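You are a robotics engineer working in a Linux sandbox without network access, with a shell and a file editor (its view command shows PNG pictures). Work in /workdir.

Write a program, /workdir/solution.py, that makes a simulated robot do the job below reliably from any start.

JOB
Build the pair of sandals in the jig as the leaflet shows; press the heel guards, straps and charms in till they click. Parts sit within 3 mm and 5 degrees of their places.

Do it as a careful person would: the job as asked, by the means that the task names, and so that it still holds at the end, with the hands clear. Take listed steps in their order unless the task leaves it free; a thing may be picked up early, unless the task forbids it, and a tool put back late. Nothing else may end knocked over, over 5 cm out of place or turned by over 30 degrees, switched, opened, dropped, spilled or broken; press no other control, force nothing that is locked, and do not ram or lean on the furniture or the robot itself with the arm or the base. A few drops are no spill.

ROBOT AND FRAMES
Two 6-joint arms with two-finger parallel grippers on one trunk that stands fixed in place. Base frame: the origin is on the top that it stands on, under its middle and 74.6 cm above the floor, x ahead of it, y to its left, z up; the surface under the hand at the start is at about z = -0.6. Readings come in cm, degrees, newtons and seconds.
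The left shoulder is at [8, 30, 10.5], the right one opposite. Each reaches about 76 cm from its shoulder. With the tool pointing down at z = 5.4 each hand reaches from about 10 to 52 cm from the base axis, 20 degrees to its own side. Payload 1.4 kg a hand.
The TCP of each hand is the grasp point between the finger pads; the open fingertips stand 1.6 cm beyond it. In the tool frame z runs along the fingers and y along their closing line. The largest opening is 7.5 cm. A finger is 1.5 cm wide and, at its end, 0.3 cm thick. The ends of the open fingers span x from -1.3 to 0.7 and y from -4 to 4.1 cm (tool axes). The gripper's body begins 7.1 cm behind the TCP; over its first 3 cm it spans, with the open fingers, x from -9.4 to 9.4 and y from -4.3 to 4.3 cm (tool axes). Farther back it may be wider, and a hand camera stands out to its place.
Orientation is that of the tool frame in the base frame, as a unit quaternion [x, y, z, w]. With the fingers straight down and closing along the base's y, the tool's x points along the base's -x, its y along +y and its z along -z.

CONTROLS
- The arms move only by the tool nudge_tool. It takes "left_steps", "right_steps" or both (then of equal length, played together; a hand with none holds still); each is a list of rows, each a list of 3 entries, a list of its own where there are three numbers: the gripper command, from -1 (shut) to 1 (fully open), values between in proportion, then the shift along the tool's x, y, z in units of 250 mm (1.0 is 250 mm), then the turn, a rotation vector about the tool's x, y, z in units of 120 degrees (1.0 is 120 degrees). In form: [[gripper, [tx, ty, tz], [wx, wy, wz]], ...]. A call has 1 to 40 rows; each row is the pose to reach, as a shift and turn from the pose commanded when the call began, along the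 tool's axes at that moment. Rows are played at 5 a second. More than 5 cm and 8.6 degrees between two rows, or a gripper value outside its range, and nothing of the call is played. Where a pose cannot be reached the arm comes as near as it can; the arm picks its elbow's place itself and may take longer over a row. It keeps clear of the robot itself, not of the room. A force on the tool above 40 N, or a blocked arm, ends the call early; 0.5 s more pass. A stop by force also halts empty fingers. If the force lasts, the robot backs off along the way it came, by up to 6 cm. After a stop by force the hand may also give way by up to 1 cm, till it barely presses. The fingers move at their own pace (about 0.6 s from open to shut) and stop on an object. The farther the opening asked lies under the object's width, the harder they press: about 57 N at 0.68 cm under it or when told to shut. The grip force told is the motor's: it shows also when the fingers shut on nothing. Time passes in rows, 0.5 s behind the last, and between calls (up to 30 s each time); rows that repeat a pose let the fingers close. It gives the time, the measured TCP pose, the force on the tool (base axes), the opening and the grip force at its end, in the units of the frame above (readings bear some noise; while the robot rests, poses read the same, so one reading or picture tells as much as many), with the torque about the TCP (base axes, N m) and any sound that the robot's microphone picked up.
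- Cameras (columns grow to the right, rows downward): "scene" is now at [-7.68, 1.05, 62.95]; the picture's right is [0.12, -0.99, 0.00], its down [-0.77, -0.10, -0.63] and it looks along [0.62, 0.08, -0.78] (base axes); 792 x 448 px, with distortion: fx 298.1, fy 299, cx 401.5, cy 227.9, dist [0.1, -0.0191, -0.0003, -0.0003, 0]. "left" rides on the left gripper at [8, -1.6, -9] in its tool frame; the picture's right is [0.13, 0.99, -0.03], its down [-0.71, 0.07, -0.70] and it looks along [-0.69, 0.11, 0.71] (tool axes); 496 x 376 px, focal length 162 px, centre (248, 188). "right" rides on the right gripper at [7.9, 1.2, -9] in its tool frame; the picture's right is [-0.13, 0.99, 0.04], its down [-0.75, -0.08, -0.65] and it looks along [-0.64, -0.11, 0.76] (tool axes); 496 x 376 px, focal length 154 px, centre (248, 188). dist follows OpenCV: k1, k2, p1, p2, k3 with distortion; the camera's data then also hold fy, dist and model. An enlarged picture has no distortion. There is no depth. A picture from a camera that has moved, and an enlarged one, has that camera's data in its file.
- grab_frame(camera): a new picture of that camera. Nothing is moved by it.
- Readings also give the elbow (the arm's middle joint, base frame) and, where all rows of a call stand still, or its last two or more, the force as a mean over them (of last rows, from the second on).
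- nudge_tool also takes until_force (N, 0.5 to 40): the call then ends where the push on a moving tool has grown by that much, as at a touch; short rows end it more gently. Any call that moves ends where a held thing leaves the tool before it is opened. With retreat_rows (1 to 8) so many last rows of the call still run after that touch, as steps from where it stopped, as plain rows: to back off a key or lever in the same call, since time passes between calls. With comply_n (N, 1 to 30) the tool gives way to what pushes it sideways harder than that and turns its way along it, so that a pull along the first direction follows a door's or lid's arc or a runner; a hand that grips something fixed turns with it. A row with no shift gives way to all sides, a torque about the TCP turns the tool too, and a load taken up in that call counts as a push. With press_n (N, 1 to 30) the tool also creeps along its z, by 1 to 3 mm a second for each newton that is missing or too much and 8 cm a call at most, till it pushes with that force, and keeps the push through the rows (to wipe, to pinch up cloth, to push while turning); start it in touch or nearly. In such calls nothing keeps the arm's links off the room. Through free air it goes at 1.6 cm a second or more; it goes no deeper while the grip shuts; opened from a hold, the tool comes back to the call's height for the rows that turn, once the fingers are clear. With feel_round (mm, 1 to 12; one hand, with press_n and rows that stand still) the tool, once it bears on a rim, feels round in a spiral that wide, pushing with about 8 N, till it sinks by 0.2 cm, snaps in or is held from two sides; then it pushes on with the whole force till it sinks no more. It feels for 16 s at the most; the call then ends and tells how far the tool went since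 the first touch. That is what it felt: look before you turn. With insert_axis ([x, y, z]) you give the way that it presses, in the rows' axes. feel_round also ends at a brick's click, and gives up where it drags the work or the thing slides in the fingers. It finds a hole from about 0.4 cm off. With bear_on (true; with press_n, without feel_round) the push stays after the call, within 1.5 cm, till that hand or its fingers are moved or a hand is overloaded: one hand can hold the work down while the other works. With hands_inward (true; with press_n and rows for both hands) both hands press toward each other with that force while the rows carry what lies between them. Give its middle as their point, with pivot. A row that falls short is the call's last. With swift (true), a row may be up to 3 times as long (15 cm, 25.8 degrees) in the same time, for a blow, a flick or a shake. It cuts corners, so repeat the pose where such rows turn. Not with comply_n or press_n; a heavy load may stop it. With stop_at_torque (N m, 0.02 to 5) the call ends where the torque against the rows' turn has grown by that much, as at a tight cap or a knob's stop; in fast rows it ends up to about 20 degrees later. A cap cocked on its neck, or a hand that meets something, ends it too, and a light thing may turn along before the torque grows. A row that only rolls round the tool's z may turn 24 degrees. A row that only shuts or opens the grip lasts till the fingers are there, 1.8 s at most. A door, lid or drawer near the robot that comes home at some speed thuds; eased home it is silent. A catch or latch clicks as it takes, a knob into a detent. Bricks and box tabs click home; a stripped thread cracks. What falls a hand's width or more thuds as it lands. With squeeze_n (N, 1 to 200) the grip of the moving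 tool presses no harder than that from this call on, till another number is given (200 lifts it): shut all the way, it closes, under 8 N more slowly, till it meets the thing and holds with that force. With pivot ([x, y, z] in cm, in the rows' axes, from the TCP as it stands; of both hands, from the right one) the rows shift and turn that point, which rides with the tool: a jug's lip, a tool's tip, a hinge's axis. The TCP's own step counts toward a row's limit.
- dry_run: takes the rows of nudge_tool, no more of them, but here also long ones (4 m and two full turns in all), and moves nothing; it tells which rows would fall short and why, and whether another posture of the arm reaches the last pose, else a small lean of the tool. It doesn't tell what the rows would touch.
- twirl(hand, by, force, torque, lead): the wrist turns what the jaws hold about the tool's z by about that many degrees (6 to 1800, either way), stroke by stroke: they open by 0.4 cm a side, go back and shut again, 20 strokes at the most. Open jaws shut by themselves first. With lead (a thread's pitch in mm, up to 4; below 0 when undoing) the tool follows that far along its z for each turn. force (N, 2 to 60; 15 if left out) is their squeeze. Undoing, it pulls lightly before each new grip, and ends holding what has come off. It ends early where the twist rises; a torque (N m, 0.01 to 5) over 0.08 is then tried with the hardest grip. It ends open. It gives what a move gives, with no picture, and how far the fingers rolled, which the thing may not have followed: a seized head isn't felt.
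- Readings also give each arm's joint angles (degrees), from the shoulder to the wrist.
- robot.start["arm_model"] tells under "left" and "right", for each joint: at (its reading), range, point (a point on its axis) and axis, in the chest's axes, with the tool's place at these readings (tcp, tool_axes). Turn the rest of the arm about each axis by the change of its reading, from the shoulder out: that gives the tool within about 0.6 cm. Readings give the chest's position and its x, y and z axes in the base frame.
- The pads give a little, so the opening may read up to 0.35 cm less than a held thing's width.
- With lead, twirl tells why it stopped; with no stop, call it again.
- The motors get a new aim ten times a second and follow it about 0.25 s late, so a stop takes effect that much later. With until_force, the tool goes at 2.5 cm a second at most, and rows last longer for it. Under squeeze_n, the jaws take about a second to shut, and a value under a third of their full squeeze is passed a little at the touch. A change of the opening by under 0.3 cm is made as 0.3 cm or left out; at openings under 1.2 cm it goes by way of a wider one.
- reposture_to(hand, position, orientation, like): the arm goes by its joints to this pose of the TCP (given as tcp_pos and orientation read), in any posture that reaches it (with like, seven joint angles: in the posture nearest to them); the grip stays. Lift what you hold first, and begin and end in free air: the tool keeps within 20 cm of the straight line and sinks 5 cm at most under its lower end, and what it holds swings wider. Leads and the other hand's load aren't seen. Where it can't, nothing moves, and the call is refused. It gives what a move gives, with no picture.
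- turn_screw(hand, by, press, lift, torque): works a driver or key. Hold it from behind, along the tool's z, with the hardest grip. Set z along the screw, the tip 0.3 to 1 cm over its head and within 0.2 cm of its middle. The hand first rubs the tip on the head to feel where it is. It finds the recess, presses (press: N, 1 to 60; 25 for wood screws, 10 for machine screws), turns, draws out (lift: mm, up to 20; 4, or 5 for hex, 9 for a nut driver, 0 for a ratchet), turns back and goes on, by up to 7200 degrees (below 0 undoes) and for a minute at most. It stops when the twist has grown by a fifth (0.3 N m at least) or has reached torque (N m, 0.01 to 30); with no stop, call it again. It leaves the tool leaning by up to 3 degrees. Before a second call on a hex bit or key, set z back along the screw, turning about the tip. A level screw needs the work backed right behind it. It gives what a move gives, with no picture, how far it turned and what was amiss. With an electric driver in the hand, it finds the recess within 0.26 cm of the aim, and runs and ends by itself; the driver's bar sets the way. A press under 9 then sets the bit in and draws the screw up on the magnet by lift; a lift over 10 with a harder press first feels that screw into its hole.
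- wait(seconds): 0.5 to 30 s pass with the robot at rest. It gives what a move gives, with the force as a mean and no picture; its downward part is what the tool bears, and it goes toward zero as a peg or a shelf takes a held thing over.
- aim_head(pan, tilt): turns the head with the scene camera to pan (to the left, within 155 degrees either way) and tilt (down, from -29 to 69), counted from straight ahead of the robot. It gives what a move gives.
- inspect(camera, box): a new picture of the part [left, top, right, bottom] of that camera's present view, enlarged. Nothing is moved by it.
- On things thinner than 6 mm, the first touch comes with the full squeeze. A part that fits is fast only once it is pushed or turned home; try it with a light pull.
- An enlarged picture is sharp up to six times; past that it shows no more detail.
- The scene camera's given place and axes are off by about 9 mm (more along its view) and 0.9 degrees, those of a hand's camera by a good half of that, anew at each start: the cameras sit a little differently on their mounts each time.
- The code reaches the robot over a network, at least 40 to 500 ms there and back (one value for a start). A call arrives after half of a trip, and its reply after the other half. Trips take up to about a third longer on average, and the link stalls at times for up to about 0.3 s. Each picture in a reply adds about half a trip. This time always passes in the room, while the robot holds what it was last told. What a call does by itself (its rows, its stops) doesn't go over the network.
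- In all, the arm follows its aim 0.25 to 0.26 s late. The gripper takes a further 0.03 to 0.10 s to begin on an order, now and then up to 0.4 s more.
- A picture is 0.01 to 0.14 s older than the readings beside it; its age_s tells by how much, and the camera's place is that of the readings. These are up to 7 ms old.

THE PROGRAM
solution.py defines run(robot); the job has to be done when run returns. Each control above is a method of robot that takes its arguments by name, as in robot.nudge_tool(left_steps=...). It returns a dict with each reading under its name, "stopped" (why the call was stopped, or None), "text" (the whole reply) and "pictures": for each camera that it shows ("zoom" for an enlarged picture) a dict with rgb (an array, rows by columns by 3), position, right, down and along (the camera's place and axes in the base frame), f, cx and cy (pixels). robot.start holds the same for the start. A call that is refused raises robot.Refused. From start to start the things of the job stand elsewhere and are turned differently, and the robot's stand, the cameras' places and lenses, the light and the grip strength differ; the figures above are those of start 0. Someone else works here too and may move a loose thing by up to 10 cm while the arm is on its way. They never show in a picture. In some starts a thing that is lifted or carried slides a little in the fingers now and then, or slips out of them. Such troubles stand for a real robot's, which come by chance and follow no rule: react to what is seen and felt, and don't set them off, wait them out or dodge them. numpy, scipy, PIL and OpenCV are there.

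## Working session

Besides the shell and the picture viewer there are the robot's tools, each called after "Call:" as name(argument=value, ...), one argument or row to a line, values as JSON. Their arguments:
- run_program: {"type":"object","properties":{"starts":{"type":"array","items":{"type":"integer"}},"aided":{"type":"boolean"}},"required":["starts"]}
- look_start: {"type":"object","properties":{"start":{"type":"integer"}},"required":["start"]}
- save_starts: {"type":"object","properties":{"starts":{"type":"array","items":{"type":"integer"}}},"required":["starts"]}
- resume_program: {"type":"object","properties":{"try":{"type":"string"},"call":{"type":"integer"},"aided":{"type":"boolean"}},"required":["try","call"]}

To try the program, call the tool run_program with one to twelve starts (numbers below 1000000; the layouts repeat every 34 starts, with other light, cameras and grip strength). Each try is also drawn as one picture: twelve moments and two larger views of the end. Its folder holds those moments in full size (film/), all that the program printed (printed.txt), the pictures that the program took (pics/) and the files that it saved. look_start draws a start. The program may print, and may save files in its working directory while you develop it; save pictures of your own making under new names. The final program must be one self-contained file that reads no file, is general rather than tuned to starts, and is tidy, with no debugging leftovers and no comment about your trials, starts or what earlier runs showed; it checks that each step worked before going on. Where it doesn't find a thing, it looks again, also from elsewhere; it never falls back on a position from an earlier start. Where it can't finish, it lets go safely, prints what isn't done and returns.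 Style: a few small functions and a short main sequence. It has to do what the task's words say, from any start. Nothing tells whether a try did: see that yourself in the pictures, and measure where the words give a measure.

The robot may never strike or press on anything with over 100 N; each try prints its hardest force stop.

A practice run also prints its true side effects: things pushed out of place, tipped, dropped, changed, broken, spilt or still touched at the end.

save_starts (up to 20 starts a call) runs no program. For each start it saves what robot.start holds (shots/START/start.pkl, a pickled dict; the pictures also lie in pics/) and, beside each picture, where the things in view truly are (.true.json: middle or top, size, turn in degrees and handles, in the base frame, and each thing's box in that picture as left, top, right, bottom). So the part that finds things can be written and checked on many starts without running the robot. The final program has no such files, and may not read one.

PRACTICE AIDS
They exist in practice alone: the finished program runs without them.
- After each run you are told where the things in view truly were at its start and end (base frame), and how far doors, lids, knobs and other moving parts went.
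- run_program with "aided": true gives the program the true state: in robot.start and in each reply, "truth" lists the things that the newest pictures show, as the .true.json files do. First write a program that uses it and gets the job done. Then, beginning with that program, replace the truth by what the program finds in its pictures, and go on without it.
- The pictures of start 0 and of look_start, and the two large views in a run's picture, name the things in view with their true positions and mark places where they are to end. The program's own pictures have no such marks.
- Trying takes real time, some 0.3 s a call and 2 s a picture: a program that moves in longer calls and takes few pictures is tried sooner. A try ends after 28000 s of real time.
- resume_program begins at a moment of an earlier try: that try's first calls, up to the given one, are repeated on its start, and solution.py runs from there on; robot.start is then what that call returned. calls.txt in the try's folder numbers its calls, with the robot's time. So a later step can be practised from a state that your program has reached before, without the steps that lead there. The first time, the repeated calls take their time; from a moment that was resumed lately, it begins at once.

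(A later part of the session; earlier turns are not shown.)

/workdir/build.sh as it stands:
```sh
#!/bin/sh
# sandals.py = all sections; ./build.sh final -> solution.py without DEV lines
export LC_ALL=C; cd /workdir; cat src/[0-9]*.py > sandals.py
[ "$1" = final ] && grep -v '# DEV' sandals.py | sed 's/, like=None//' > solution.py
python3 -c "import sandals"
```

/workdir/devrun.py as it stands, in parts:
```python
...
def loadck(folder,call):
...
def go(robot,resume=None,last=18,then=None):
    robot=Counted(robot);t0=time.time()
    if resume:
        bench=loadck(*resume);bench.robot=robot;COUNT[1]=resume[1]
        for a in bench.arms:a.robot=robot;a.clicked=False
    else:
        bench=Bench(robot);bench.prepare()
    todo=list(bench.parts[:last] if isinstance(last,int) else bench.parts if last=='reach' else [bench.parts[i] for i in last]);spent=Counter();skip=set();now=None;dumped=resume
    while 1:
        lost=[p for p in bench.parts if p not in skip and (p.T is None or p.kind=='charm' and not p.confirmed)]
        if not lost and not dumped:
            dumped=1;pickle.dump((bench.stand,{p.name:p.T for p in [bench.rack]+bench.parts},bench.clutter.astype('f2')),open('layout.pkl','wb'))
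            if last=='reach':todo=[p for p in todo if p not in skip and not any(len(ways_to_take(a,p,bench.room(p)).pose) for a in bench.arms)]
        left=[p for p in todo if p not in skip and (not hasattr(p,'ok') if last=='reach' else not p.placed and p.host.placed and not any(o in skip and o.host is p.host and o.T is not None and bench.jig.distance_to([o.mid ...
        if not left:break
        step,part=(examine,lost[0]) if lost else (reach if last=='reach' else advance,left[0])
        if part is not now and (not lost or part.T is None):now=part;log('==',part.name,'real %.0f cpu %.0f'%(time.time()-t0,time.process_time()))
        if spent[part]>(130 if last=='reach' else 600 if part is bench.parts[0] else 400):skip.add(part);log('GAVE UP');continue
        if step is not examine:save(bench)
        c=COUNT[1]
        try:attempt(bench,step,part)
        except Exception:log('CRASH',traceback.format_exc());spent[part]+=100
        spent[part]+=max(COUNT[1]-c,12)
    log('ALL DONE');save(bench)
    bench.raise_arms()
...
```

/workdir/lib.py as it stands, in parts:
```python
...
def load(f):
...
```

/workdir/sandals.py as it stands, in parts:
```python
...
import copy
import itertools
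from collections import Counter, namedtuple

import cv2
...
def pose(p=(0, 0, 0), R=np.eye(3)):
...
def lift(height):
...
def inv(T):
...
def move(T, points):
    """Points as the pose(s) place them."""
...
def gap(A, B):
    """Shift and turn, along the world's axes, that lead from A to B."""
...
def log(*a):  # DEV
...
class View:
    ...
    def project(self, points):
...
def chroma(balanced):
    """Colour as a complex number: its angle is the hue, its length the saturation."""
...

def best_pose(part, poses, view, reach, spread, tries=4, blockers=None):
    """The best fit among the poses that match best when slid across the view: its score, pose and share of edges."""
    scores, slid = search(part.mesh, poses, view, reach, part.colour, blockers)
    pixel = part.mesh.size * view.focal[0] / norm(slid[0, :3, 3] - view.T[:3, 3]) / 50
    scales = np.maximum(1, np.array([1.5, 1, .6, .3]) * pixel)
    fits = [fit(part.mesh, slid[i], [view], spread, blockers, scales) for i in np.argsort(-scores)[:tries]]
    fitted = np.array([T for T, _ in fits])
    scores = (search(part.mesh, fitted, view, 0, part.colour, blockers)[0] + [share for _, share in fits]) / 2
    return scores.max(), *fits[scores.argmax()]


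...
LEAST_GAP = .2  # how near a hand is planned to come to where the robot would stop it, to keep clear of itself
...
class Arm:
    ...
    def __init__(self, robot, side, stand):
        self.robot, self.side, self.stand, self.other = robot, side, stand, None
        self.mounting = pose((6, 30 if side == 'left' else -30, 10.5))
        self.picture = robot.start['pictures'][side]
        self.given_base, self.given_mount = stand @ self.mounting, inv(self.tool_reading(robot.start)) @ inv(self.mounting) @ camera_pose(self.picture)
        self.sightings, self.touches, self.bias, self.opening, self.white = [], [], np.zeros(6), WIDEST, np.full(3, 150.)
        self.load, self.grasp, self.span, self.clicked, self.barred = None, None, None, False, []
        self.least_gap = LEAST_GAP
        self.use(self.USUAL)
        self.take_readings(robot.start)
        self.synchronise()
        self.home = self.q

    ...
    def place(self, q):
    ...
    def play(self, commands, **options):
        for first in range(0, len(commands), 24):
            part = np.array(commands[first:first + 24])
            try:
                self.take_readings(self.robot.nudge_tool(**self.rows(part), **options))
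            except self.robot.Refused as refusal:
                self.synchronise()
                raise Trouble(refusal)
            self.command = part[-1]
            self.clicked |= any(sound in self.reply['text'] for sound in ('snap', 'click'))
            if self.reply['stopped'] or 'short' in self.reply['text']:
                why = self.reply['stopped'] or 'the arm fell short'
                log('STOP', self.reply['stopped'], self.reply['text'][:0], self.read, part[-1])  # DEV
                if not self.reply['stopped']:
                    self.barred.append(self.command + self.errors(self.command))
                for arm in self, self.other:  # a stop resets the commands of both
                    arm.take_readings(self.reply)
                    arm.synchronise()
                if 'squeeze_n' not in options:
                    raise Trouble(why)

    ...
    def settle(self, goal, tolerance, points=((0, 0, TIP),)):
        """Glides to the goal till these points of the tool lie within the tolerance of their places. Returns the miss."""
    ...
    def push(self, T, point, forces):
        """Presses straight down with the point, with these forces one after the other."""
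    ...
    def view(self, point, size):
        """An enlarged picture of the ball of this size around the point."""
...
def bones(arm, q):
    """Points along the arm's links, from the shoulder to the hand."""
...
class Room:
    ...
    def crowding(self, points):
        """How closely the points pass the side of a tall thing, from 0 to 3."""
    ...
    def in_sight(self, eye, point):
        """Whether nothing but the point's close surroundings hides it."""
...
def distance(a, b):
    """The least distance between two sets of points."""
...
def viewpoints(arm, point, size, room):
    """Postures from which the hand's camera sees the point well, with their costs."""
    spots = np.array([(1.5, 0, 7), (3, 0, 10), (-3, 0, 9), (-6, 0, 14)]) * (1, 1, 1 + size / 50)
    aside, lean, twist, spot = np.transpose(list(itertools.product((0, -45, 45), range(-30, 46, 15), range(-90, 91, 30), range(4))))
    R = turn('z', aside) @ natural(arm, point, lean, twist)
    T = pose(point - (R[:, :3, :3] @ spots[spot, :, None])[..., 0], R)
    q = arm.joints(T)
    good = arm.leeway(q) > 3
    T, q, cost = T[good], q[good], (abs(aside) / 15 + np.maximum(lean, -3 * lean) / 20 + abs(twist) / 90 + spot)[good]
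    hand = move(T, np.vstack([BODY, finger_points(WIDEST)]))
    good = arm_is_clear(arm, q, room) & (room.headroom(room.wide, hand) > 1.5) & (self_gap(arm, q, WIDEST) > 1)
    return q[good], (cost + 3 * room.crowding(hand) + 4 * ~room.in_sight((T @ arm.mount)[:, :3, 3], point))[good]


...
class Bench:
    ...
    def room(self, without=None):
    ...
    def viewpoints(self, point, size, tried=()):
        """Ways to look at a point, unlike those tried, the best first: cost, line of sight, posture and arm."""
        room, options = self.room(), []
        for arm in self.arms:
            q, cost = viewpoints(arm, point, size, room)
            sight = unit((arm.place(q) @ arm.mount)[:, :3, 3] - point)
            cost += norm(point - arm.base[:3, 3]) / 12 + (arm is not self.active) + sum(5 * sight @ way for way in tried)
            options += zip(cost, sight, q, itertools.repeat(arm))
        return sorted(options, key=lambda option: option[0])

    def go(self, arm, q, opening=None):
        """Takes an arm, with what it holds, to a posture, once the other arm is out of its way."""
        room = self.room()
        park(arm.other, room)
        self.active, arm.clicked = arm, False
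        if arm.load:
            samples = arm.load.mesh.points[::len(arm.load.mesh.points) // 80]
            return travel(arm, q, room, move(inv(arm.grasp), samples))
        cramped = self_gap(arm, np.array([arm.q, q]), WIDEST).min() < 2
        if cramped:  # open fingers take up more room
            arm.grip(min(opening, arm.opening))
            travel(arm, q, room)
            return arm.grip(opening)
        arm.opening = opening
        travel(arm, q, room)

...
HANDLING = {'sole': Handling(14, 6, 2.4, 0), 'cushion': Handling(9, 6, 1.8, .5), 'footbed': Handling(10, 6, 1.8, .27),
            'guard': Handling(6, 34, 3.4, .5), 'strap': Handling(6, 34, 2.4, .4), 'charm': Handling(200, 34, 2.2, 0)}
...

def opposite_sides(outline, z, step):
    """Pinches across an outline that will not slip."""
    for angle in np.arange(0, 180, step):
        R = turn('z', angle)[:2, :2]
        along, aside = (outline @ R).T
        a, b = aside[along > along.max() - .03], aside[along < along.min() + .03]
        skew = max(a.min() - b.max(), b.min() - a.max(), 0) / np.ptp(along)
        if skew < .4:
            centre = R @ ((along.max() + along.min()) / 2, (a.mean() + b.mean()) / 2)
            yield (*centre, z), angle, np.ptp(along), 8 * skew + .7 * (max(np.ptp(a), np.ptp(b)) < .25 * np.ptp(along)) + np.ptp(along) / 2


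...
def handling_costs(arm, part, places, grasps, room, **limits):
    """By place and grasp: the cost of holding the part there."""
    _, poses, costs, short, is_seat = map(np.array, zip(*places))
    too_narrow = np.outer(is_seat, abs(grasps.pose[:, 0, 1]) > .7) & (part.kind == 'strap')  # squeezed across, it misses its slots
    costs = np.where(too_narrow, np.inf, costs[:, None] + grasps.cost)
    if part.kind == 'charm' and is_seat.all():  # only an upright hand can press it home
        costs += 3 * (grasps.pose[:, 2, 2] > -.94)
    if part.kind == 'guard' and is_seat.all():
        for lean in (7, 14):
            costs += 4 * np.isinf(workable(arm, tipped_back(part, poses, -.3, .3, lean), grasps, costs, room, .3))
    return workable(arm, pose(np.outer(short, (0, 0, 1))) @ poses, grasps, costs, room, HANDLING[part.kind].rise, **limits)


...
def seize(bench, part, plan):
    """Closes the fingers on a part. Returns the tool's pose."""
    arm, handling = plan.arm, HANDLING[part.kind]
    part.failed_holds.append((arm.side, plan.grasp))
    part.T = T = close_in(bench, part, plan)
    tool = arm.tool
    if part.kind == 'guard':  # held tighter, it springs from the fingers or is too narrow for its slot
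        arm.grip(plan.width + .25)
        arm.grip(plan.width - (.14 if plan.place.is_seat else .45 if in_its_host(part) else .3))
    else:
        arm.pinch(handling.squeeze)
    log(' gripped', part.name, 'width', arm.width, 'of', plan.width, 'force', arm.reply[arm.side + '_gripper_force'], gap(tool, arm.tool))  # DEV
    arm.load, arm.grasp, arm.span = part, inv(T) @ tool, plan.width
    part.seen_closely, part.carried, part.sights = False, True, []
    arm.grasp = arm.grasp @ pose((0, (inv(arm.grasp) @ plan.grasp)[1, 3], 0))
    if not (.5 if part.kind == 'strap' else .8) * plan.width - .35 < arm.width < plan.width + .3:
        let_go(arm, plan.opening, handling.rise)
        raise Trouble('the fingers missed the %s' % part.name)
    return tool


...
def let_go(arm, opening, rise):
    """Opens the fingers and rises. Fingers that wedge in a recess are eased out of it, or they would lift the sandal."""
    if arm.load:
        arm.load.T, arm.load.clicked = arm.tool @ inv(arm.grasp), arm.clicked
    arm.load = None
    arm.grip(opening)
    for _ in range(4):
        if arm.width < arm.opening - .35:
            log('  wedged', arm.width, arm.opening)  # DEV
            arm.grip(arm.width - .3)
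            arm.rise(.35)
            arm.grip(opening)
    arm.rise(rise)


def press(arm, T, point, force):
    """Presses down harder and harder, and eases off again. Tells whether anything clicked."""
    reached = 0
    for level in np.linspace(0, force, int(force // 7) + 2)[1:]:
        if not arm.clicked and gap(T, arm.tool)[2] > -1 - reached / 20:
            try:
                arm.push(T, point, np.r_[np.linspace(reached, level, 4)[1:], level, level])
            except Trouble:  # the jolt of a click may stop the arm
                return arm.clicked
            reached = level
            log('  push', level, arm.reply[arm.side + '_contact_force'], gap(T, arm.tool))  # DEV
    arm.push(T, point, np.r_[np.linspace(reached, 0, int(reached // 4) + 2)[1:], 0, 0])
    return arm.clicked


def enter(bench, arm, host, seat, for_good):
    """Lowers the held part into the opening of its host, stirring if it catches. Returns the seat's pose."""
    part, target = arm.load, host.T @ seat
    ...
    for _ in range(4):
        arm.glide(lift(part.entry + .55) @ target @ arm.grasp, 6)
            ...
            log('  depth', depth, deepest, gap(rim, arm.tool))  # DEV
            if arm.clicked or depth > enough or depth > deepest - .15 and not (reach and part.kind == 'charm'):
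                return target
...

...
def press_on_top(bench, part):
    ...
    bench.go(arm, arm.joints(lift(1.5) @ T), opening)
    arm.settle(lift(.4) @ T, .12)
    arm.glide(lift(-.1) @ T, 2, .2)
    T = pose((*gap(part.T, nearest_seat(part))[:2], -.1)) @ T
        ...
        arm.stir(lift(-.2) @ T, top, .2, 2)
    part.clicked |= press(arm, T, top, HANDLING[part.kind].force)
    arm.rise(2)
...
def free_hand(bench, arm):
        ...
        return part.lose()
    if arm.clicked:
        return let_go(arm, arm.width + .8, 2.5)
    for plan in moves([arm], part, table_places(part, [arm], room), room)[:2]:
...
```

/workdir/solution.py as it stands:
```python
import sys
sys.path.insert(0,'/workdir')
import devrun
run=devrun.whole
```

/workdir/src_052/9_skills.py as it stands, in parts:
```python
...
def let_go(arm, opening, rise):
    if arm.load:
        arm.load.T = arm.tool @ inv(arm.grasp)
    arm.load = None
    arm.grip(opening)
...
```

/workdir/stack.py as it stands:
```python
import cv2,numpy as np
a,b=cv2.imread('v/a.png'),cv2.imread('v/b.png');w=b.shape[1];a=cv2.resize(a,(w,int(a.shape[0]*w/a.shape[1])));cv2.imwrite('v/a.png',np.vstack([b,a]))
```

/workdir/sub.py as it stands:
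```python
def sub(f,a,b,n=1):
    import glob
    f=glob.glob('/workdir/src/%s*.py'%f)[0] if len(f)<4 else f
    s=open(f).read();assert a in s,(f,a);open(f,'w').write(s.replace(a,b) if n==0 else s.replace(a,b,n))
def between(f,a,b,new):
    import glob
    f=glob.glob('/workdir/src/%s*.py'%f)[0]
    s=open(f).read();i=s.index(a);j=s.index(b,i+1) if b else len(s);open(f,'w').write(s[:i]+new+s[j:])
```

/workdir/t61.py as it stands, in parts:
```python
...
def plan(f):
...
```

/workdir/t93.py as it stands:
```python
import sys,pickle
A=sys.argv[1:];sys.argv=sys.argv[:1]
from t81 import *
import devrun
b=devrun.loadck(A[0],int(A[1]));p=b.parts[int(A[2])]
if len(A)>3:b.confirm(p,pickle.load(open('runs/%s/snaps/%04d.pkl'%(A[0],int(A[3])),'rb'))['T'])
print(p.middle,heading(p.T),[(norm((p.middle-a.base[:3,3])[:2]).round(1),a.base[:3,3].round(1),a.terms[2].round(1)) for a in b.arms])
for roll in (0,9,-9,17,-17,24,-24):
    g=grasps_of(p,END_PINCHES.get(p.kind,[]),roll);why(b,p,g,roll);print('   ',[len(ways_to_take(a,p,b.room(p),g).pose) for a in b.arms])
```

```bash
cd /workdir; export OPENBLAS_NUM_THREADS=1; head -22 src/1_geometry.py; python3 - <<'E'
from sub import *
sub('1_','import itertools\n','import itertools\nimport re\n')
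sub('4_',"self.load, self.grasp, self.span, self.clicked, self.barred = None, None, None, False, []\n        self.least_gap = LEAST_GAP","self.load = self.grasp = self.span = self.handled = None\n        self.barred, self.least_gap = [], LEAST_GAP")
sub('4_',"""            self.clicked |= any(sound in self.reply['text'] for sound in ('snap', 'click'))
""","""            for sound in re.findall('snap|click|pop', self.reply['text']) if self.handled else []:
                self.handled.clicked = sound != 'pop'
""")
sub('7_',"self.active, arm.clicked = arm, False","self.active, arm.handled = arm, arm.load")
sub('9_',"""        arm.load.T, arm.load.clicked = arm.tool @ inv(arm.grasp), arm.clicked
""","""        arm.load.T = arm.tool @ inv(arm.grasp)
""")
between('9_','def press(arm, T, point, force):','def enter(','''def press(arm, T, point, force):
    """Presses down harder and harder till the part clicks, and eases off without pulling at it."""
    part, reached = arm.handled, 0
    with contextlib.suppress(Trouble):  # the jolt of a click may stop the arm
        for level in np.linspace(0, force, int(force // 7) + 2)[1:]:
            if not part.clicked and gap(T, arm.tool)[2] > -1 - reached / 20:
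                arm.push(T, point, np.r_[np.linspace(reached, level, 4)[1:], level, level])
                reached = level
                log('  push', level, arm.reply[arm.side + '_contact_force'], gap(T, arm.tool))  # DEV
        arm.push(arm.tool if part.clicked else T, point, np.r_[np.linspace(reached, 0, int(reached // 4) + 2)[1:], 0, 0])


''')
sub('9_',"if arm.clicked or depth > enough","if part.clicked or depth > enough")
sub('9_',"    arm.load, arm.grasp, arm.span = part, inv(T) @ tool, plan.width","    arm.load, arm.handled, arm.grasp, arm.span = part, part, inv(T) @ tool, plan.width")
sub('9_',"""    arm.settle(lift(.4) @ T, .12)
""","""    arm.handled = part
    arm.settle(lift(.4) @ T, .12)
""")
sub('9_',"    part.clicked |= press(arm, T, top, HANDLING[part.kind].force)","    press(arm, T, top, HANDLING[part.kind].force)")
sub('9_',"    if arm.clicked:\n","    if part.clicked:\n")
sub('3_','def best_pose(','''def is_pale(mesh, T, view):
    """Whether the view shows no strong colour on the shape."""
    inside = move(T, .7 * mesh.tri.mean(1) + .3 * mesh.centre_of_mass)
    x, y = view.project(inside).round().clip(0, view.size - 1).astype(int).T
    return np.median(abs(chroma(view.rgb[y, x] / view.white))) < .35


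def best_pose(''')
sub('3_',"""    return scores.max(), *fits""","""    if (part.kind, part.colour) == ('charm', 'white'):  # its edges alone do not tell it from the other charms
        scores *= [is_pale(part.mesh, T, view) for T in fitted]
    return scores.max(), *fits""")
sub('8_','''def opposite_sides(outline, z, step):
    """Pinches across an outline that will not slip."""''','''def opposite_sides(outline, z, step, most_skew=.4):
    """Pinches across an outline, whose two points of contact face each other well enough."""''')
sub('8_',"if skew < .4:","if skew < most_skew:")
sub('8_',"""    if part.kind == 'charm' and is_seat.all():  # only an upright hand can press it home
        costs += 3 * (grasps.pose[:, 2, 2] > -.94)
""","""    if part.kind == 'charm' and is_seat.all():  # it turns in a skewed pinch, and only an upright hand can press it home
        square = [width for _, _, width, _ in opposite_sides(part.mesh.hull[:, :2], 0, 9, .05)]
        costs += np.where(np.isin(grasps.width, square), 3 * (grasps.pose[:, 2, 2] > -.94), np.inf)
""")
E
./build.sh; grep -n "\.clicked" src/*.py | cut -c1-140
cat > t101.py <<'E'
import sys,pickle,devrun,glob
from sandals import *
np.set_printoptions(precision=2,suppress=True,linewidth=200)
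print(sorted(glob.glob('runs/059_start370/ck04*')))
b=devrun.loadck('059_start370',int(sorted(glob.glob('runs/059_start370/ck04[0-7]*'))[-1][-8:-4]))
p=[p for p in b.parts if p.name=='right square cushion'][0];print(p.middle,move(inv(b.stand),p.middle))
v=b.viewpoints(p.middle,p.mesh.size)
print(len(v))
for c,s,q,a in v[:14]:print(round(c,1),s,q,a.side,move(inv(a.base),(a.place(q)@a.mount)[:3,3]))
E
python3 t101.py; H=260 python3 snaps.py 4 059_start370 470-488
```

```text
"""Builds the pair of sandals in the jig.

All poses are 4 x 4 matrices (cm, degrees) in the jig's frame: the origin is on the table under the
jig's middle, x points to the right foot, y to the toes and z up. Parts are found by matching
their outlines in the pictures, and both arms are calibrated by looking at the jig.
"""
import contextlib
import copy
import itertools
from collections import Counter, namedtuple

import cv2
import numpy as np
from scipy import fft, ndimage
from scipy.interpolate import CubicSpline
from scipy.optimize import least_squares
from scipy.spatial import ConvexHull
from scipy.spatial.transform import Rotation

cv2.setNumThreads(1)
RANDOM = np.random.default_rng(0)
norm = np.linalg.norm
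src/2_parts.py:135:        self.placed = self.clicked = self.confirmed = self.seen_closely = self.carried = self.turned_over = False
src/4_arm.py:187:                self.handled.clicked = sound != 'pop'
src/9_skills.py:275:            if not part.clicked and gap(T, arm.tool)[2] > -1 - reached / 20:
src/9_skills.py:279:        arm.push(arm.tool if part.clicked else T, point, np.r_[np.linspace(reached, 0, int(reached // 4) + 2)[1:], 0, 0]
src/9_skills.py:298:            if part.clicked or depth > enough or depth > deepest - .15 and not (reach and part.kind == 'charm'):
src/9_skills.py:403:    if plan.place.is_seat and find_in_seat(bench, arm, part) or part.clicked:
src/9_skills.py:482:        log(' misfit', part.name, aside, high, turned, 'clicked', part.clicked)  # DEV
src/9_skills.py:483:        if part.clicked or (HANDLING[part.kind].force < 10 and aside < .25 and high < .28 and turned < 4.5):
src/9_skills.py:499:    if part.clicked or near_seat(part):
src/9_skills.py:514:    if part.clicked:
['runs/059_start370/ck0406.pkl', 'runs/059_start370/ck0435.pkl', 'runs/059_start370/ck0464.pkl']
[ -3.06 -26.37  -0.04] [12.19 26.28  0.37]
114
1.4 [ 0.13 -0.39  0.91] [-17.88 -29.67 138.03  72.79   0.44 -17.08] left [-0.47 -5.3   6.89]
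2.4 [ 0.11 -0.27  0.96] [-16.15 -26.16 128.96  78.36   0.4  -15.35] left [ 1.1  -5.32 10.09]
2.8 [ 0.23 -0.18  0.96] [ -2.39 -29.85 130.8   80.28   0.11 -31.59] left [ 2.49 -8.26 10.07]
3.7 [ 0.22 -0.15  0.96] [-21.85  -9.   130.53  74.41  -1.81 -21.22] left [ 3.56 -7.69  7.78]
4.0 [ 0.39 -0.04  0.92] [-14.12 -13.16 132.43  76.3   -3.91 -43.77] left [  5.03 -11.33   6.91]
4.0 [-0.3   0.1   0.95] [-46.6  -13.52 132.39  76.41   4.95  44.95] left [10.1   1.1   7.33]
4.4 [ 0.04 -0.05  1.  ] [-30.37  -4.07 120.3   79.8    0.54   0.59] left [ 6.12 -4.9  10.88]
4.7 [ 0.19 -0.03  0.98] [-20.71  -5.58 121.13  80.35  -2.12 -20.12] left [ 5.8  -8.12 10.52]
4.7 [-0.1   0.01  1.  ] [-40.01  -5.79 121.1   80.42   3.18  21.31] left [ 7.96 -2.23 10.78]
5.0 [0.31 0.05 0.95] [-11.82 -10.17 123.36  82.22  -4.53 -41.55] left [  7.1  -11.01   9.8 ]
5.0 [-0.19  0.13  0.97] [-48.81 -10.58 123.31  82.35   5.53  42.81] left [10.83 -0.81 10.25]
5.1 [ 0.17 -0.24  0.96] [ -9.24 -27.7  129.76  79.14   0.26 -23.44] left [ 1.6  -6.88 10.08]
5.4 [ 0.03 -0.29  0.96] [-23.1  -25.27 128.46  77.92   0.54  -7.3 ] left [ 1.02 -3.68 10.09]
5.6 [0.1  0.08 0.99] [-30.6   11.74 121.35  77.93   0.49   0.52] left [ 8.33 -6.26  8.22]
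```

View /workdir/v/a.png

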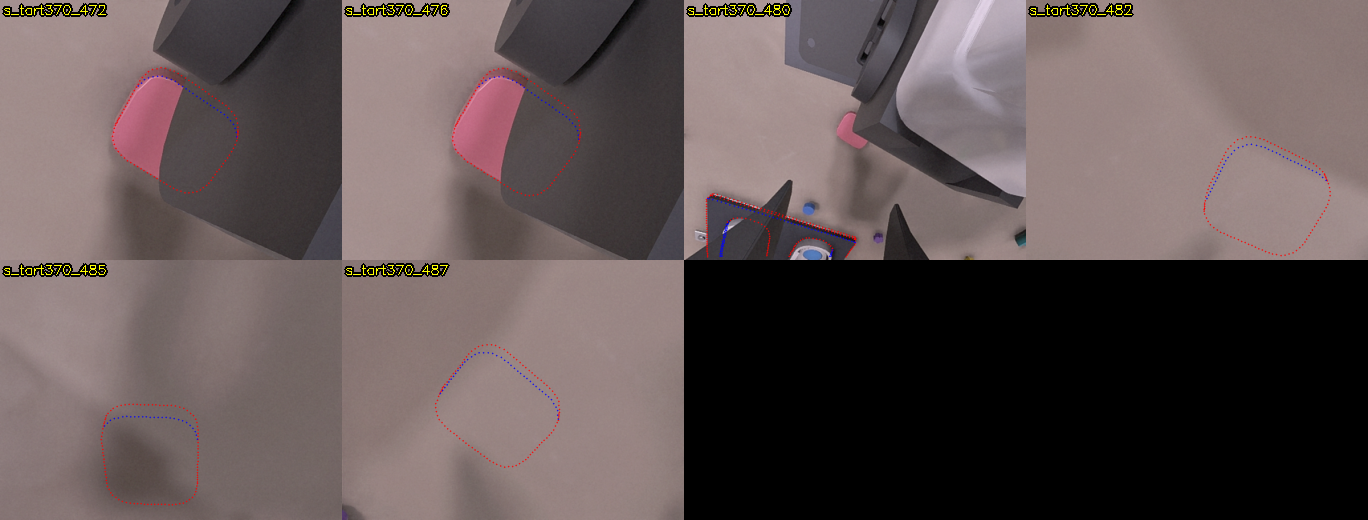

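```bash
cd /workdir; export OPENBLAS_NUM_THREADS=1; python3 - <<'E'
from sub import *
sub('6_',"""    return q[good], (cost + 3 * room.crowding(hand) + 4 * ~room.in_sight((T @ arm.mount)[:, :3, 3], point))[good]
""","""    eye = (T @ arm.mount)[:, :3, 3]
    past_shoulder = distance(np.linspace(eye, point, 12, axis=1), bones(arm, q)[:, :1])
    return q[good], (cost + 3 * room.crowding(hand) + 4 * ~room.in_sight(eye, point) + 2 * (8 - past_shoulder).clip(0))[good]
""")
sub('7_',"sum(5 * sight @ way for way in tried)","sum(5 * (sight @ way) ** 12 for way in tried)")
E
./build.sh; sed -i 's/a.robot=robot;a.clicked=False/a.robot=robot;a.handled=None/' devrun.py; python3 t101.py | head -8; ls runs/059_start361/ck*; W=150 ./L 059_start361 "SLANT\|look_over\|travelled" | sed -n '/== green/,$p' | grep -v "refit\|felt" | head -70; python3 ckmap.py 059_start361 $(ls runs/059_start361/ck* | sed -n 4p | grep -o "[0-9]\{4\}")
```

```text
['runs/059_start370/ck0406.pkl', 'runs/059_start370/ck0435.pkl', 'runs/059_start370/ck0464.pkl']
[ -3.06 -26.37  -0.04] [12.19 26.28  0.37]
114
4.0 [ 0.39 -0.04  0.92] [-14.12 -13.16 132.43  76.3   -3.91 -43.77] left [  5.03 -11.33   6.91]
5.0 [0.31 0.05 0.95] [-11.82 -10.17 123.36  82.22  -4.53 -41.55] left [  7.1  -11.01   9.8 ]
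5.3 [ 0.23 -0.18  0.96] [ -2.39 -29.85 130.8   80.28   0.11 -31.59] left [ 2.49 -8.26 10.07]
5.5 [-0.3   0.1   0.95] [-46.6  -13.52 132.39  76.41   4.95  44.95] left [10.1   1.1   7.33]
5.9 [0.3  0.08 0.95] [-23.82  10.31 122.12  78.47  -3.   -23.67] left [  7.65 -10.13   7.42]
runs/059_start361/ck0123.pkl
runs/059_start361/ck0145.pkl
runs/059_start361/ck0169.pkl
runs/059_start361/ck0190.pkl
runs/059_start361/ck0208.pkl
runs/059_start361/ck0225.pkl
runs/059_start361/ck0239.pkl
runs/059_start361/ck0255.pkl
runs/059_start361/ck0264.pkl
runs/059_start361/ck0280.pkl
runs/059_start361/ck0302.pkl
runs/059_start361/ck0315.pkl
runs/059_start361/ck0330.pkl
runs/059_start361/ck0353.pkl
runs/059_start361/ck0370.pkl
runs/059_start361/ck0387.pkl
runs/059_start361/ck0391.pkl
runs/059_start361/ck0395.pkl
runs/059_start361/ck0398.pkl
runs/059_start361/ck0405.pkl
runs/059_start361/ck0413.pkl
runs/059_start361/ck0416.pkl
runs/059_start361/ck0423.pkl
runs/059_start361/ck0431.pkl
runs/059_start361/ck0434.pkl
runs/059_start361/ck0441.pkl
runs/059_start361/ck0449.pkl
runs/059_start361/ck0452.pkl
runs/059_start361/ck0463.pkl
190 == green diamond real 324 cpu 32
190 shove green diamond right [-9.7 24.38 .7] [1.37 -5.12 .] 53.29 side .78 axis .0
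208 rec green diamond .6 [-2.16 2.33 -.62 68.39 108.1 -124.64] tilt 89.07 low -.43 
208 shove green diamond right [-10.48 22.53 .69] [-2.28 -8.5 .] 48.8 side .73 axis .96
224 rec green diamond .19 [-.84 1.84 1.22 -36.88 87.59 -23.58] tilt 160.3 low .77 
225 rec green diamond .76 [.29 1.4 -.36 -137.13 115.3 8.35] tilt 90.59 low -.52 
225 shove green diamond right [-10.91 22.1 .69] [1.37 -5.12 .] 45.15 side .62 axis .46
239 rec green diamond .63 [-1.13 2.87 -.6 153.04 90.08 7.13] tilt 94.6 low -.74 
239 shove green diamond right [-10.9 20.74 .69] [-2.48 -9.27 .] 43.62 side -.67 axis .56
255 rec green diamond .63 [.02 -2.98 .25 13.32 130.75 -33.52] tilt 39.08 low .19 
255 aside green diamond left 11.88 None [18.35 -4.23] tilt 39.08 47.4 tool 15.21 23.4 pad [.03 1.42] w 1.37 2.47
264 rec green diamond .11 [2.4 .9 .68 -.37 2.15 -.36] tilt 40.73 low .88 
264 TROUBLE green diamond the green diamond has moved
268 rec green diamond .16 [2.25 .12 .7 -13.88 -44.19 35.02] tilt 7.1 low .83 
270 rec green diamond .22 [-2.03 .43 1.57 -15.84 -37.36 29.63] tilt 4.47 low 1.71 
272 rec green diamond .04 [1.6 1.61 -.64 -45.18 38.64 -71.33] tilt 45.48 low -.41 
272 TROUBLE green diamond the green diamond is not where it was seen
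277 rec green diamond .54 [.35 .3 -.54 -.77 .11 -2.16] tilt 89.87 low -.55 
280 rec green diamond .65 [.1 .42 -.35 -.15 .03 -2.38] tilt 90.05 low -.36 
280 shove green diamond right [-12.09 17.56 .69] [-. -10.6 .] 41.38 side .66 axis .14
301 rec green diamond .3 [1.23 .2 3.13 57.77 84.17 -70.33] tilt 5.82 low 3.09 
302 rec green diamond .63 [-.92 .14 -.26 3.58 -.47 -48.3] tilt 89.04 low -.41 
302 shove green diamond right [-13.33 15.93 .69] [-2.65 -4.59 .] 43.97 side .62 axis .18
314 rec green diamond .14 [.6 1.95 .91 -7.89 8.04 135.37] tilt 80.58 low .67 
315 rec green diamond .7 [-.45 .9 -.14 -1.23 .06 -15.94] tilt 89.88 low -.37 
315 shove green diamond right [-14.16 16.03 .69] [-8.5 -2.28 .] 49.67 side .71 axis .32
328 rec green diamond .28 [.6 1.68 2.05 -19.87 65.58 147.95] tilt 40.51 low 1.97 
329 rec green diamond .27 [-2.71 -.21 .65 -7.5 10.73 77.57] tilt 81.66 low .36 
330 rec green diamond .64 [-.02 1.41 .01 1.14 2.2 -35.48] tilt 87.35 low -.22 
337 rec right square .94 [.15 -.62 .46 2.44 -.45 179.78] tilt 1.03 low -.03 
337 aside right square left 8.66 None [-45.05 7.37] tilt .0 .0 tool .0 .0 pad [.07 1.57] w 2.97 4.07
346 gripped right square width 2.88 of 2.97 force 10.2 [. .01 .01 .07 -.02 -.]
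348 put right square None .05 lean .0 grasp off [-.16 .07 .08 .72 -.06 -.32]
356 rec teal strap .98 [.14 -.19 -.27 -.58 -.16 -.47] tilt .31 low -.13 
356 aside teal strap left 6.21 None [-16. 5.19] tilt .0 .0 tool 6.0 6.0 pad [.13 1.42] w 5.6 6.7
363 gripped teal strap width 2.94 of 5.6 force 9.3 [-.07 .01 .14 .08 .22 -.01]
365 put teal strap None .03 lean .0 grasp off [.08 .07 -.19 .08 .56 -.35]
372 rec teal strap .96 [. -.18 -.1 -.25 .27 .13] tilt .37 low -.12 
373 rec left footbed .69 [.11 -.23 -.07 .11 .25 -.04] tilt .65 low -.15 
373 aside teal strap left 6.23 None [-34.04 5.24] tilt .0 .0 tool .0 .0 pad [.07 1.42] w 5.6 6.7
380 gripped teal strap width 3.02 of 5.6 force 7.7 [.12 .15 .2 .29 -.21 -.06]
382 put teal strap None .02 lean .0 grasp off [.04 .06 -.26 .34 -.19 -.27]
387 TROUBLE green diamond no hand gets at the green diamond
391 rec green diamond .76 [.03 -.05 -.41 .66 1.58 .43] tilt 89.38 low -.42 
391 TROUBLE green diamond no hand gets at the green diamond
395 rec green diamond .67 [.24 -.03 -.55 .2 .91 .87] tilt 89.81 low -.55 
395 TROUBLE green diamond no hand gets at the green diamond
398 rec green diamond .77 [-.12 .25 -.45 1.57 .38 -.25] tilt 88.43 low -.46 
398 TROUBLE green diamond no hand gets at the green diamond
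405 rec green diamond .64 [-.22 -.21 -.21 -.18 2.42 -1.52] tilt 90.24 low -.24 
405 TROUBLE green diamond no hand gets at the green diamond
413 rec green diamond .7 [.35 -.08 -.52 .34 .99 1.82] tilt 89.68 low -.52 
413 TROUBLE green diamond no hand gets at the green diamond
416 rec green diamond .74 [-.11 .27 -.45 1.42 .49 .03] tilt 88.58 low -.46 
416 TROUBLE green diamond no hand gets at the green diamond
423 rec green diamond .64 [-.3 -.24 -.22 -.16 2.85 -1.8] tilt 90.22 low -.24 
423 TROUBLE green diamond no hand gets at the green diamond
431 rec green diamond .74 [.41 -.02 -.51 .25 .77 1.54] tilt 89.77 low -.51 
431 TROUBLE green diamond no hand gets at the green diamond
434 rec green diamond .75 [-.11 .22 -.48 1.53 .1 .24] tilt 88.47 low -.48 
434 TROUBLE green diamond no hand gets at the green diamond
441 rec green diamond .68 [-.2 -.14 -.2 -.25 1.58 -1.94] tilt 90.28 low -.21 
441 TROUBLE green diamond no hand gets at the green diamond
449 rec green diamond .71 [.3 -.05 -.52 .27 .98 1.94] tilt 89.75 low -.53 
449 TROUBLE green diamond no hand gets at the green diamond
452 rec green diamond .75 [-.09 .19 -.44 1.71 -.01 .1] tilt 88.29 low -.44 
452 TROUBLE green diamond no hand gets at the green diamond
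459 rec green diamond .64 [-.26 -.15 -.19 -.16 2.67 -1.94] tilt 90.21 low -.22 
459 TROUBLE green diamond no hand gets at the green diamond
463 GAVE UP
```

```bash
cd /workdir; export OPENBLAS_NUM_THREADS=1; cat ckmap.py; cat t81.py; python3 t93.py 059_start361 190 15; python3 ckmap.py 059_start361 190; cp v/a.png v/b.png; python3 - <<'E'
import cv2,numpy as np
a=cv2.imread('/workdir/v/b.png');b=cv2.imread('/workdir/runs/059_start361/'+sorted(f for f in __import__('os').listdir('/workdir/runs/059_start361') if f.startswith('plan') and f.endswith('png'))[0])
b=cv2.resize(b,None,fx=a.shape[0]/b.shape[0],fy=a.shape[0]/b.shape[0]);cv2.imwrite('/workdir/v/a.png',np.hstack([a,b[:a.shape[0]]]))
E
```

```text
"""ckmap.py run call [run call ...] -> v/a.png height maps"""
import sys,glob
from devrun import *
def near(run,call):
    c=[int(f[-8:-4]) for f in glob.glob(f'/workdir/runs/{run}/ck*.pkl')];return loadck(run,min(c,key=lambda x:abs(x-int(call))))
def chart(b,text=''):
    H=np.maximum(b.heights(),b.clutter);im=cv2.applyColorMap((np.sqrt(H.clip(0,9)/9)*255).astype('uint8'),cv2.COLORMAP_TURBO)
    for a in b.arms:
        for r in (12,46,60):cv2.circle(im,tuple(Room.chart.cells(a.base[:3,3]).astype(int).tolist()),r*5,(200,200,200))
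    im=np.ascontiguousarray(im[::-1])
    for p in b.loose():
        x,y=Room.chart.cells(p.middle).astype(int);cv2.putText(im,p.name[0]+p.name.split()[-2 if p.kind in('charm','cushion') else -1][:3],(int(x)+5,im.shape[0]-int(y)),0,.4,(255,255,255))
    im=im[50:-10,50:-50].copy();cv2.putText(im,text,(5,15),0,.5,(255,255,255));return im
def sheet(ims,cols=2):
    ims=ims+[0*ims[0]]*(-len(ims)%cols);cv2.imwrite('v/a.png',np.vstack([np.hstack(ims[i:i+cols]) for i in range(0,len(ims),cols)]))
if __name__=='__main__':
    a=sys.argv[1:];sheet([chart(near(r,c),r+' '+c) for r,c in zip(a[::2],a[1::2])])
"""t81.py layout idx : best margins per constraint"""
import sys
args=[int(a) for a in sys.argv[1:]];sys.argv=sys.argv[:1]
from kin import *
def spares(arm,q,room,opening):
    other, T, links = arm.other, arm.place(q), bones(arm, q)
    hand, other_hand = (move(place, [(-3.8, 0, -6.1), (4, 0, -10)]) for place in (T, other.place(other.home)))
    other_arm = np.vstack([bones(other, other.home), other_hand])
    wrist = move(inv(arm.base), links[..., -1:, :])[..., 0, :2]
    return np.array([arm.leeway(q) - 2.3, norm(wrist, axis=-1) - 5.5, room.headroom(room.vast, links[..., 1:, :]) - 4,
             distance(links, other_arm) - 11.5, distance(links, move(arm.stand, TRUNK_BALLS[:, :3])) - 8.5,
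             distance(move(T, BODY_CORNERS), other_arm[2:]) - 6.5, distance(hand, other_hand) - 16.5, self_gap(arm, q, opening) +.7])-.7
N='lee wrist vast links trunk hand ohand self fing body'.split()
def why(b,p,g,tag=''):
    room=b.room(p)
    for a in b.arms:
        T=p.T@g.pose;q=a.joints(np.array([T,lift(HANDLING[p.kind].rise)@T]));ok=(a.leeway(q).min(0)>-5)&(T[:,2,2]<-.3)
        ok&=room.headroom(room.wide,move(T,BODY_CORNERS))>-3
        k=np.flatnonzero(ok)[:4000]
        if not len(k):print(tag,a.side,'no ik');continue
        T,q=T[k],q[:,k]
        s=np.vstack([spares(a,q,room,g.opening[k]).min(1),(room.headroom(room.fine,move(T,finger_points(g.opening[k])))-.04)*5,(room.headroom(room.wide,move(T,BODY))-.24)*2])
        for i in np.argsort(-s.clip(None,0).sum(0))[:1]:
            print(tag,a.side,len(k),'lean %.0f side %.2f w%.1f'%(180-tilt(T[i]),T[i,2,1],g.width[k[i]]),q[0,i].round(),{n:round(float(v),1) for n,v in zip(N,s[:,i]) if v<0})
if __name__=='__main__':
  for n,i in zip(args[::2],args[1::2]):
    b=bench(n);p=b.parts[i];print(n,p.name,heading(p.T))
    for a in b.arms:park(a,b.room())
    for o in b.parts:
        if o is not p:o.T=None
    for roll in (0,-16,16) if len(p.rests)>1 else (0,):why(b,p,grasps_of(p,END_PINCHES.get(p.kind,[]),roll),roll)
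[-9.7  24.38  0.7 ] 93.57633437499736 [(np.float64(51.4), array([-31.3, -22.2,  10.4]), array([ 0. , -1.1, -0.3, -0. ,  1.4,  2.4])), (np.float64(67.9), array([ 28. , -32.1,  10.7]), array([ 0. ,  0.1,  0.1,  3. , -1.5,  5.1]))]
0 left 196 lean 48 side -0.00 w1.4 [-26.  63.  39.  79. -48. -91.] {'lee': -0.7, 'fing': -4.6, 'body': -4.2}
0 right 16 lean 48 side -0.00 w1.6 [45. 69. 35. 29. -3. -2.] {'lee': -1.7, 'fing': -16.6, 'body': -5.2}
    [0, 0]
9 left 106 lean 43 side -0.12 w1.6 [-32.  59.  58.  65. -42.  97.] {'fing': -8.9, 'body': -2.0}
9 right no ik
    [0, 0]
-9 left 92 lean 49 side 0.10 w1.6 [-26.  58.  50.  67. -48. -75.] {'fing': -0.3, 'body': -4.6}
-9 right 24 lean 49 side 0.10 w1.8 [45. 69. 34. 28.  2. 11.] {'lee': -2.0, 'fing': -1.5, 'body': -5.7}
    [0, 0]
17 left 112 lean 45 side -0.22 w1.7 [ -25.   60.   46.   78.  -44. -112.] {'fing': -1.9, 'body': -1.2}
17 right 6 lean 50 side -0.20 w1.7 [ 41.  71.  32.  31. -23. -34.] {'lee': -2.9, 'fing': -4.1, 'body': -4.7}
    [0, 0]
-17 left 258 lean 34 side 0.25 w1.8 [-22.  53.  56.  56. -30. -33.] {'fing': -1.8}
-17 right 30 lean 50 side 0.20 w1.8 [43. 69. 36. 26. -8.  9.] {'lee': -1.1, 'fing': -0.7, 'body': -6.0}
    [0, 0]
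24 left 276 lean 38 side -0.35 w1.8 [-30.  64.  46.  79. -37. 112.] {'fing': -1.7}
24 right 100 lean 66 side 0.91 w1.4 [ 32.  78.  36.  10. -44.  66.] {'fing': -3.2, 'body': -1.0}
    [0, 0]
-24 left 308 lean 38 side 0.35 w1.8 [-24.  61.  41.  68. -36. -38.] {'fing': -1.8, 'body': -0.0}
-24 right 142 lean 66 side -0.91 w1.4 [ 50.  58.  79. -23.   4. -87.] {'fing': -3.2, 'body': -3.5}
    [0, 0]
```

View /workdir/v/a.png

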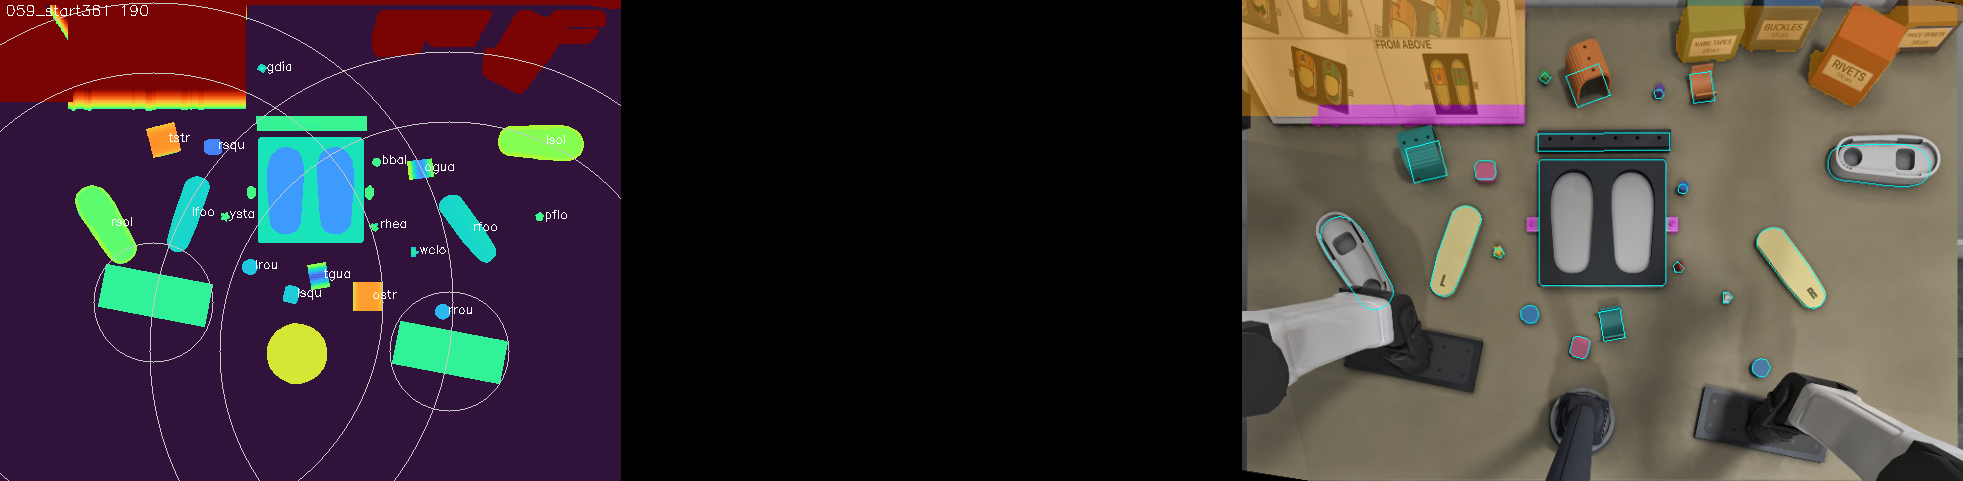

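```bash
cd /workdir; export OPENBLAS_NUM_THREADS=1; python3 t93.py 059_start361 398 15; python3 ckmap.py 059_start361 398 059_start361 302; cp v/a.png v/b.png; H=260 python3 snaps.py 6 059_start361 191-208 255-264 330 391; python3 stack.py
```

```text
[-18.54  16.25   0.69] 44.36437486278222 [(np.float64(40.5), array([-31.3, -22.2,  10.4]), array([ 0. , -1.1, -0.3, -0. ,  1.4,  2.4])), (np.float64(67.1), array([ 28. , -32.1,  10.7]), array([ 0. ,  0.1,  0.1,  3. , -1.5,  5.1]))]
0 left 696 lean 42 side -0.00 w1.4 [-12.  11. 127.   3. -15. -17.] {'fing': -11.3}
0 right 548 lean 46 side 0.59 w1.8 [51. 66. 43. 27. -4. 53.] {'fing': -14.8}
    [0, 0]
9 left 854 lean 42 side 0.19 w1.6 [-16.  13. 124.   7. -21.  -9.] {'fing': -11.1, 'body': -0.1}
9 right 468 lean 44 side 0.60 w1.8 [51. 66. 41. 29. -4. 57.] {'fing': -14.4}
    [0, 0]
-9 left 774 lean 42 side -0.19 w1.6 [ -9.  10. 129.   1.  -8. -26.] {'fing': -11.1, 'body': -0.1}
-9 right 622 lean 46 side 0.57 w1.7 [51. 67. 41. 27. -5. 48.] {'fing': -19.0}
    [0, 0]
17 left 1048 lean 42 side 0.39 w1.8 [-20.  17. 118.  13. -28.  -2.] {'fing': -12.0}
17 right 446 lean 45 side 0.52 w1.8 [56. 66. 41. 31. 13. 63.] {'fing': -12.2}
    [0, 0]
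-17 left 870 lean 42 side -0.39 w1.8 [ -4.   9. 131.  -1.   2. -34.] {'fing': -12.0}
-17 right 698 lean 46 side -0.63 w1.8 [  61.   58.   65.   12.    7. -110.] {'lee': -0.1, 'fing': -13.9, 'body': -0.1}
    [0, 0]
24 left 1496 lean 50 side 0.69 w1.7 [-26.  24. 116.  13. -43.  11.] {'fing': -11.9}
24 right 678 lean 50 side 0.69 w1.7 [55. 58. 62. 12. 12. 75.] {'fing': -11.9}
    [0, 0]
-24 left 1094 lean 50 side -0.69 w1.7 [  4.  10. 139. -17.  17. -49.] {'fing': -11.9}
-24 right 754 lean 40 side -0.55 w1.8 [  62.   64.   50.   28.   10. -108.] {'fing': -12.6}
    [0, 0]
```

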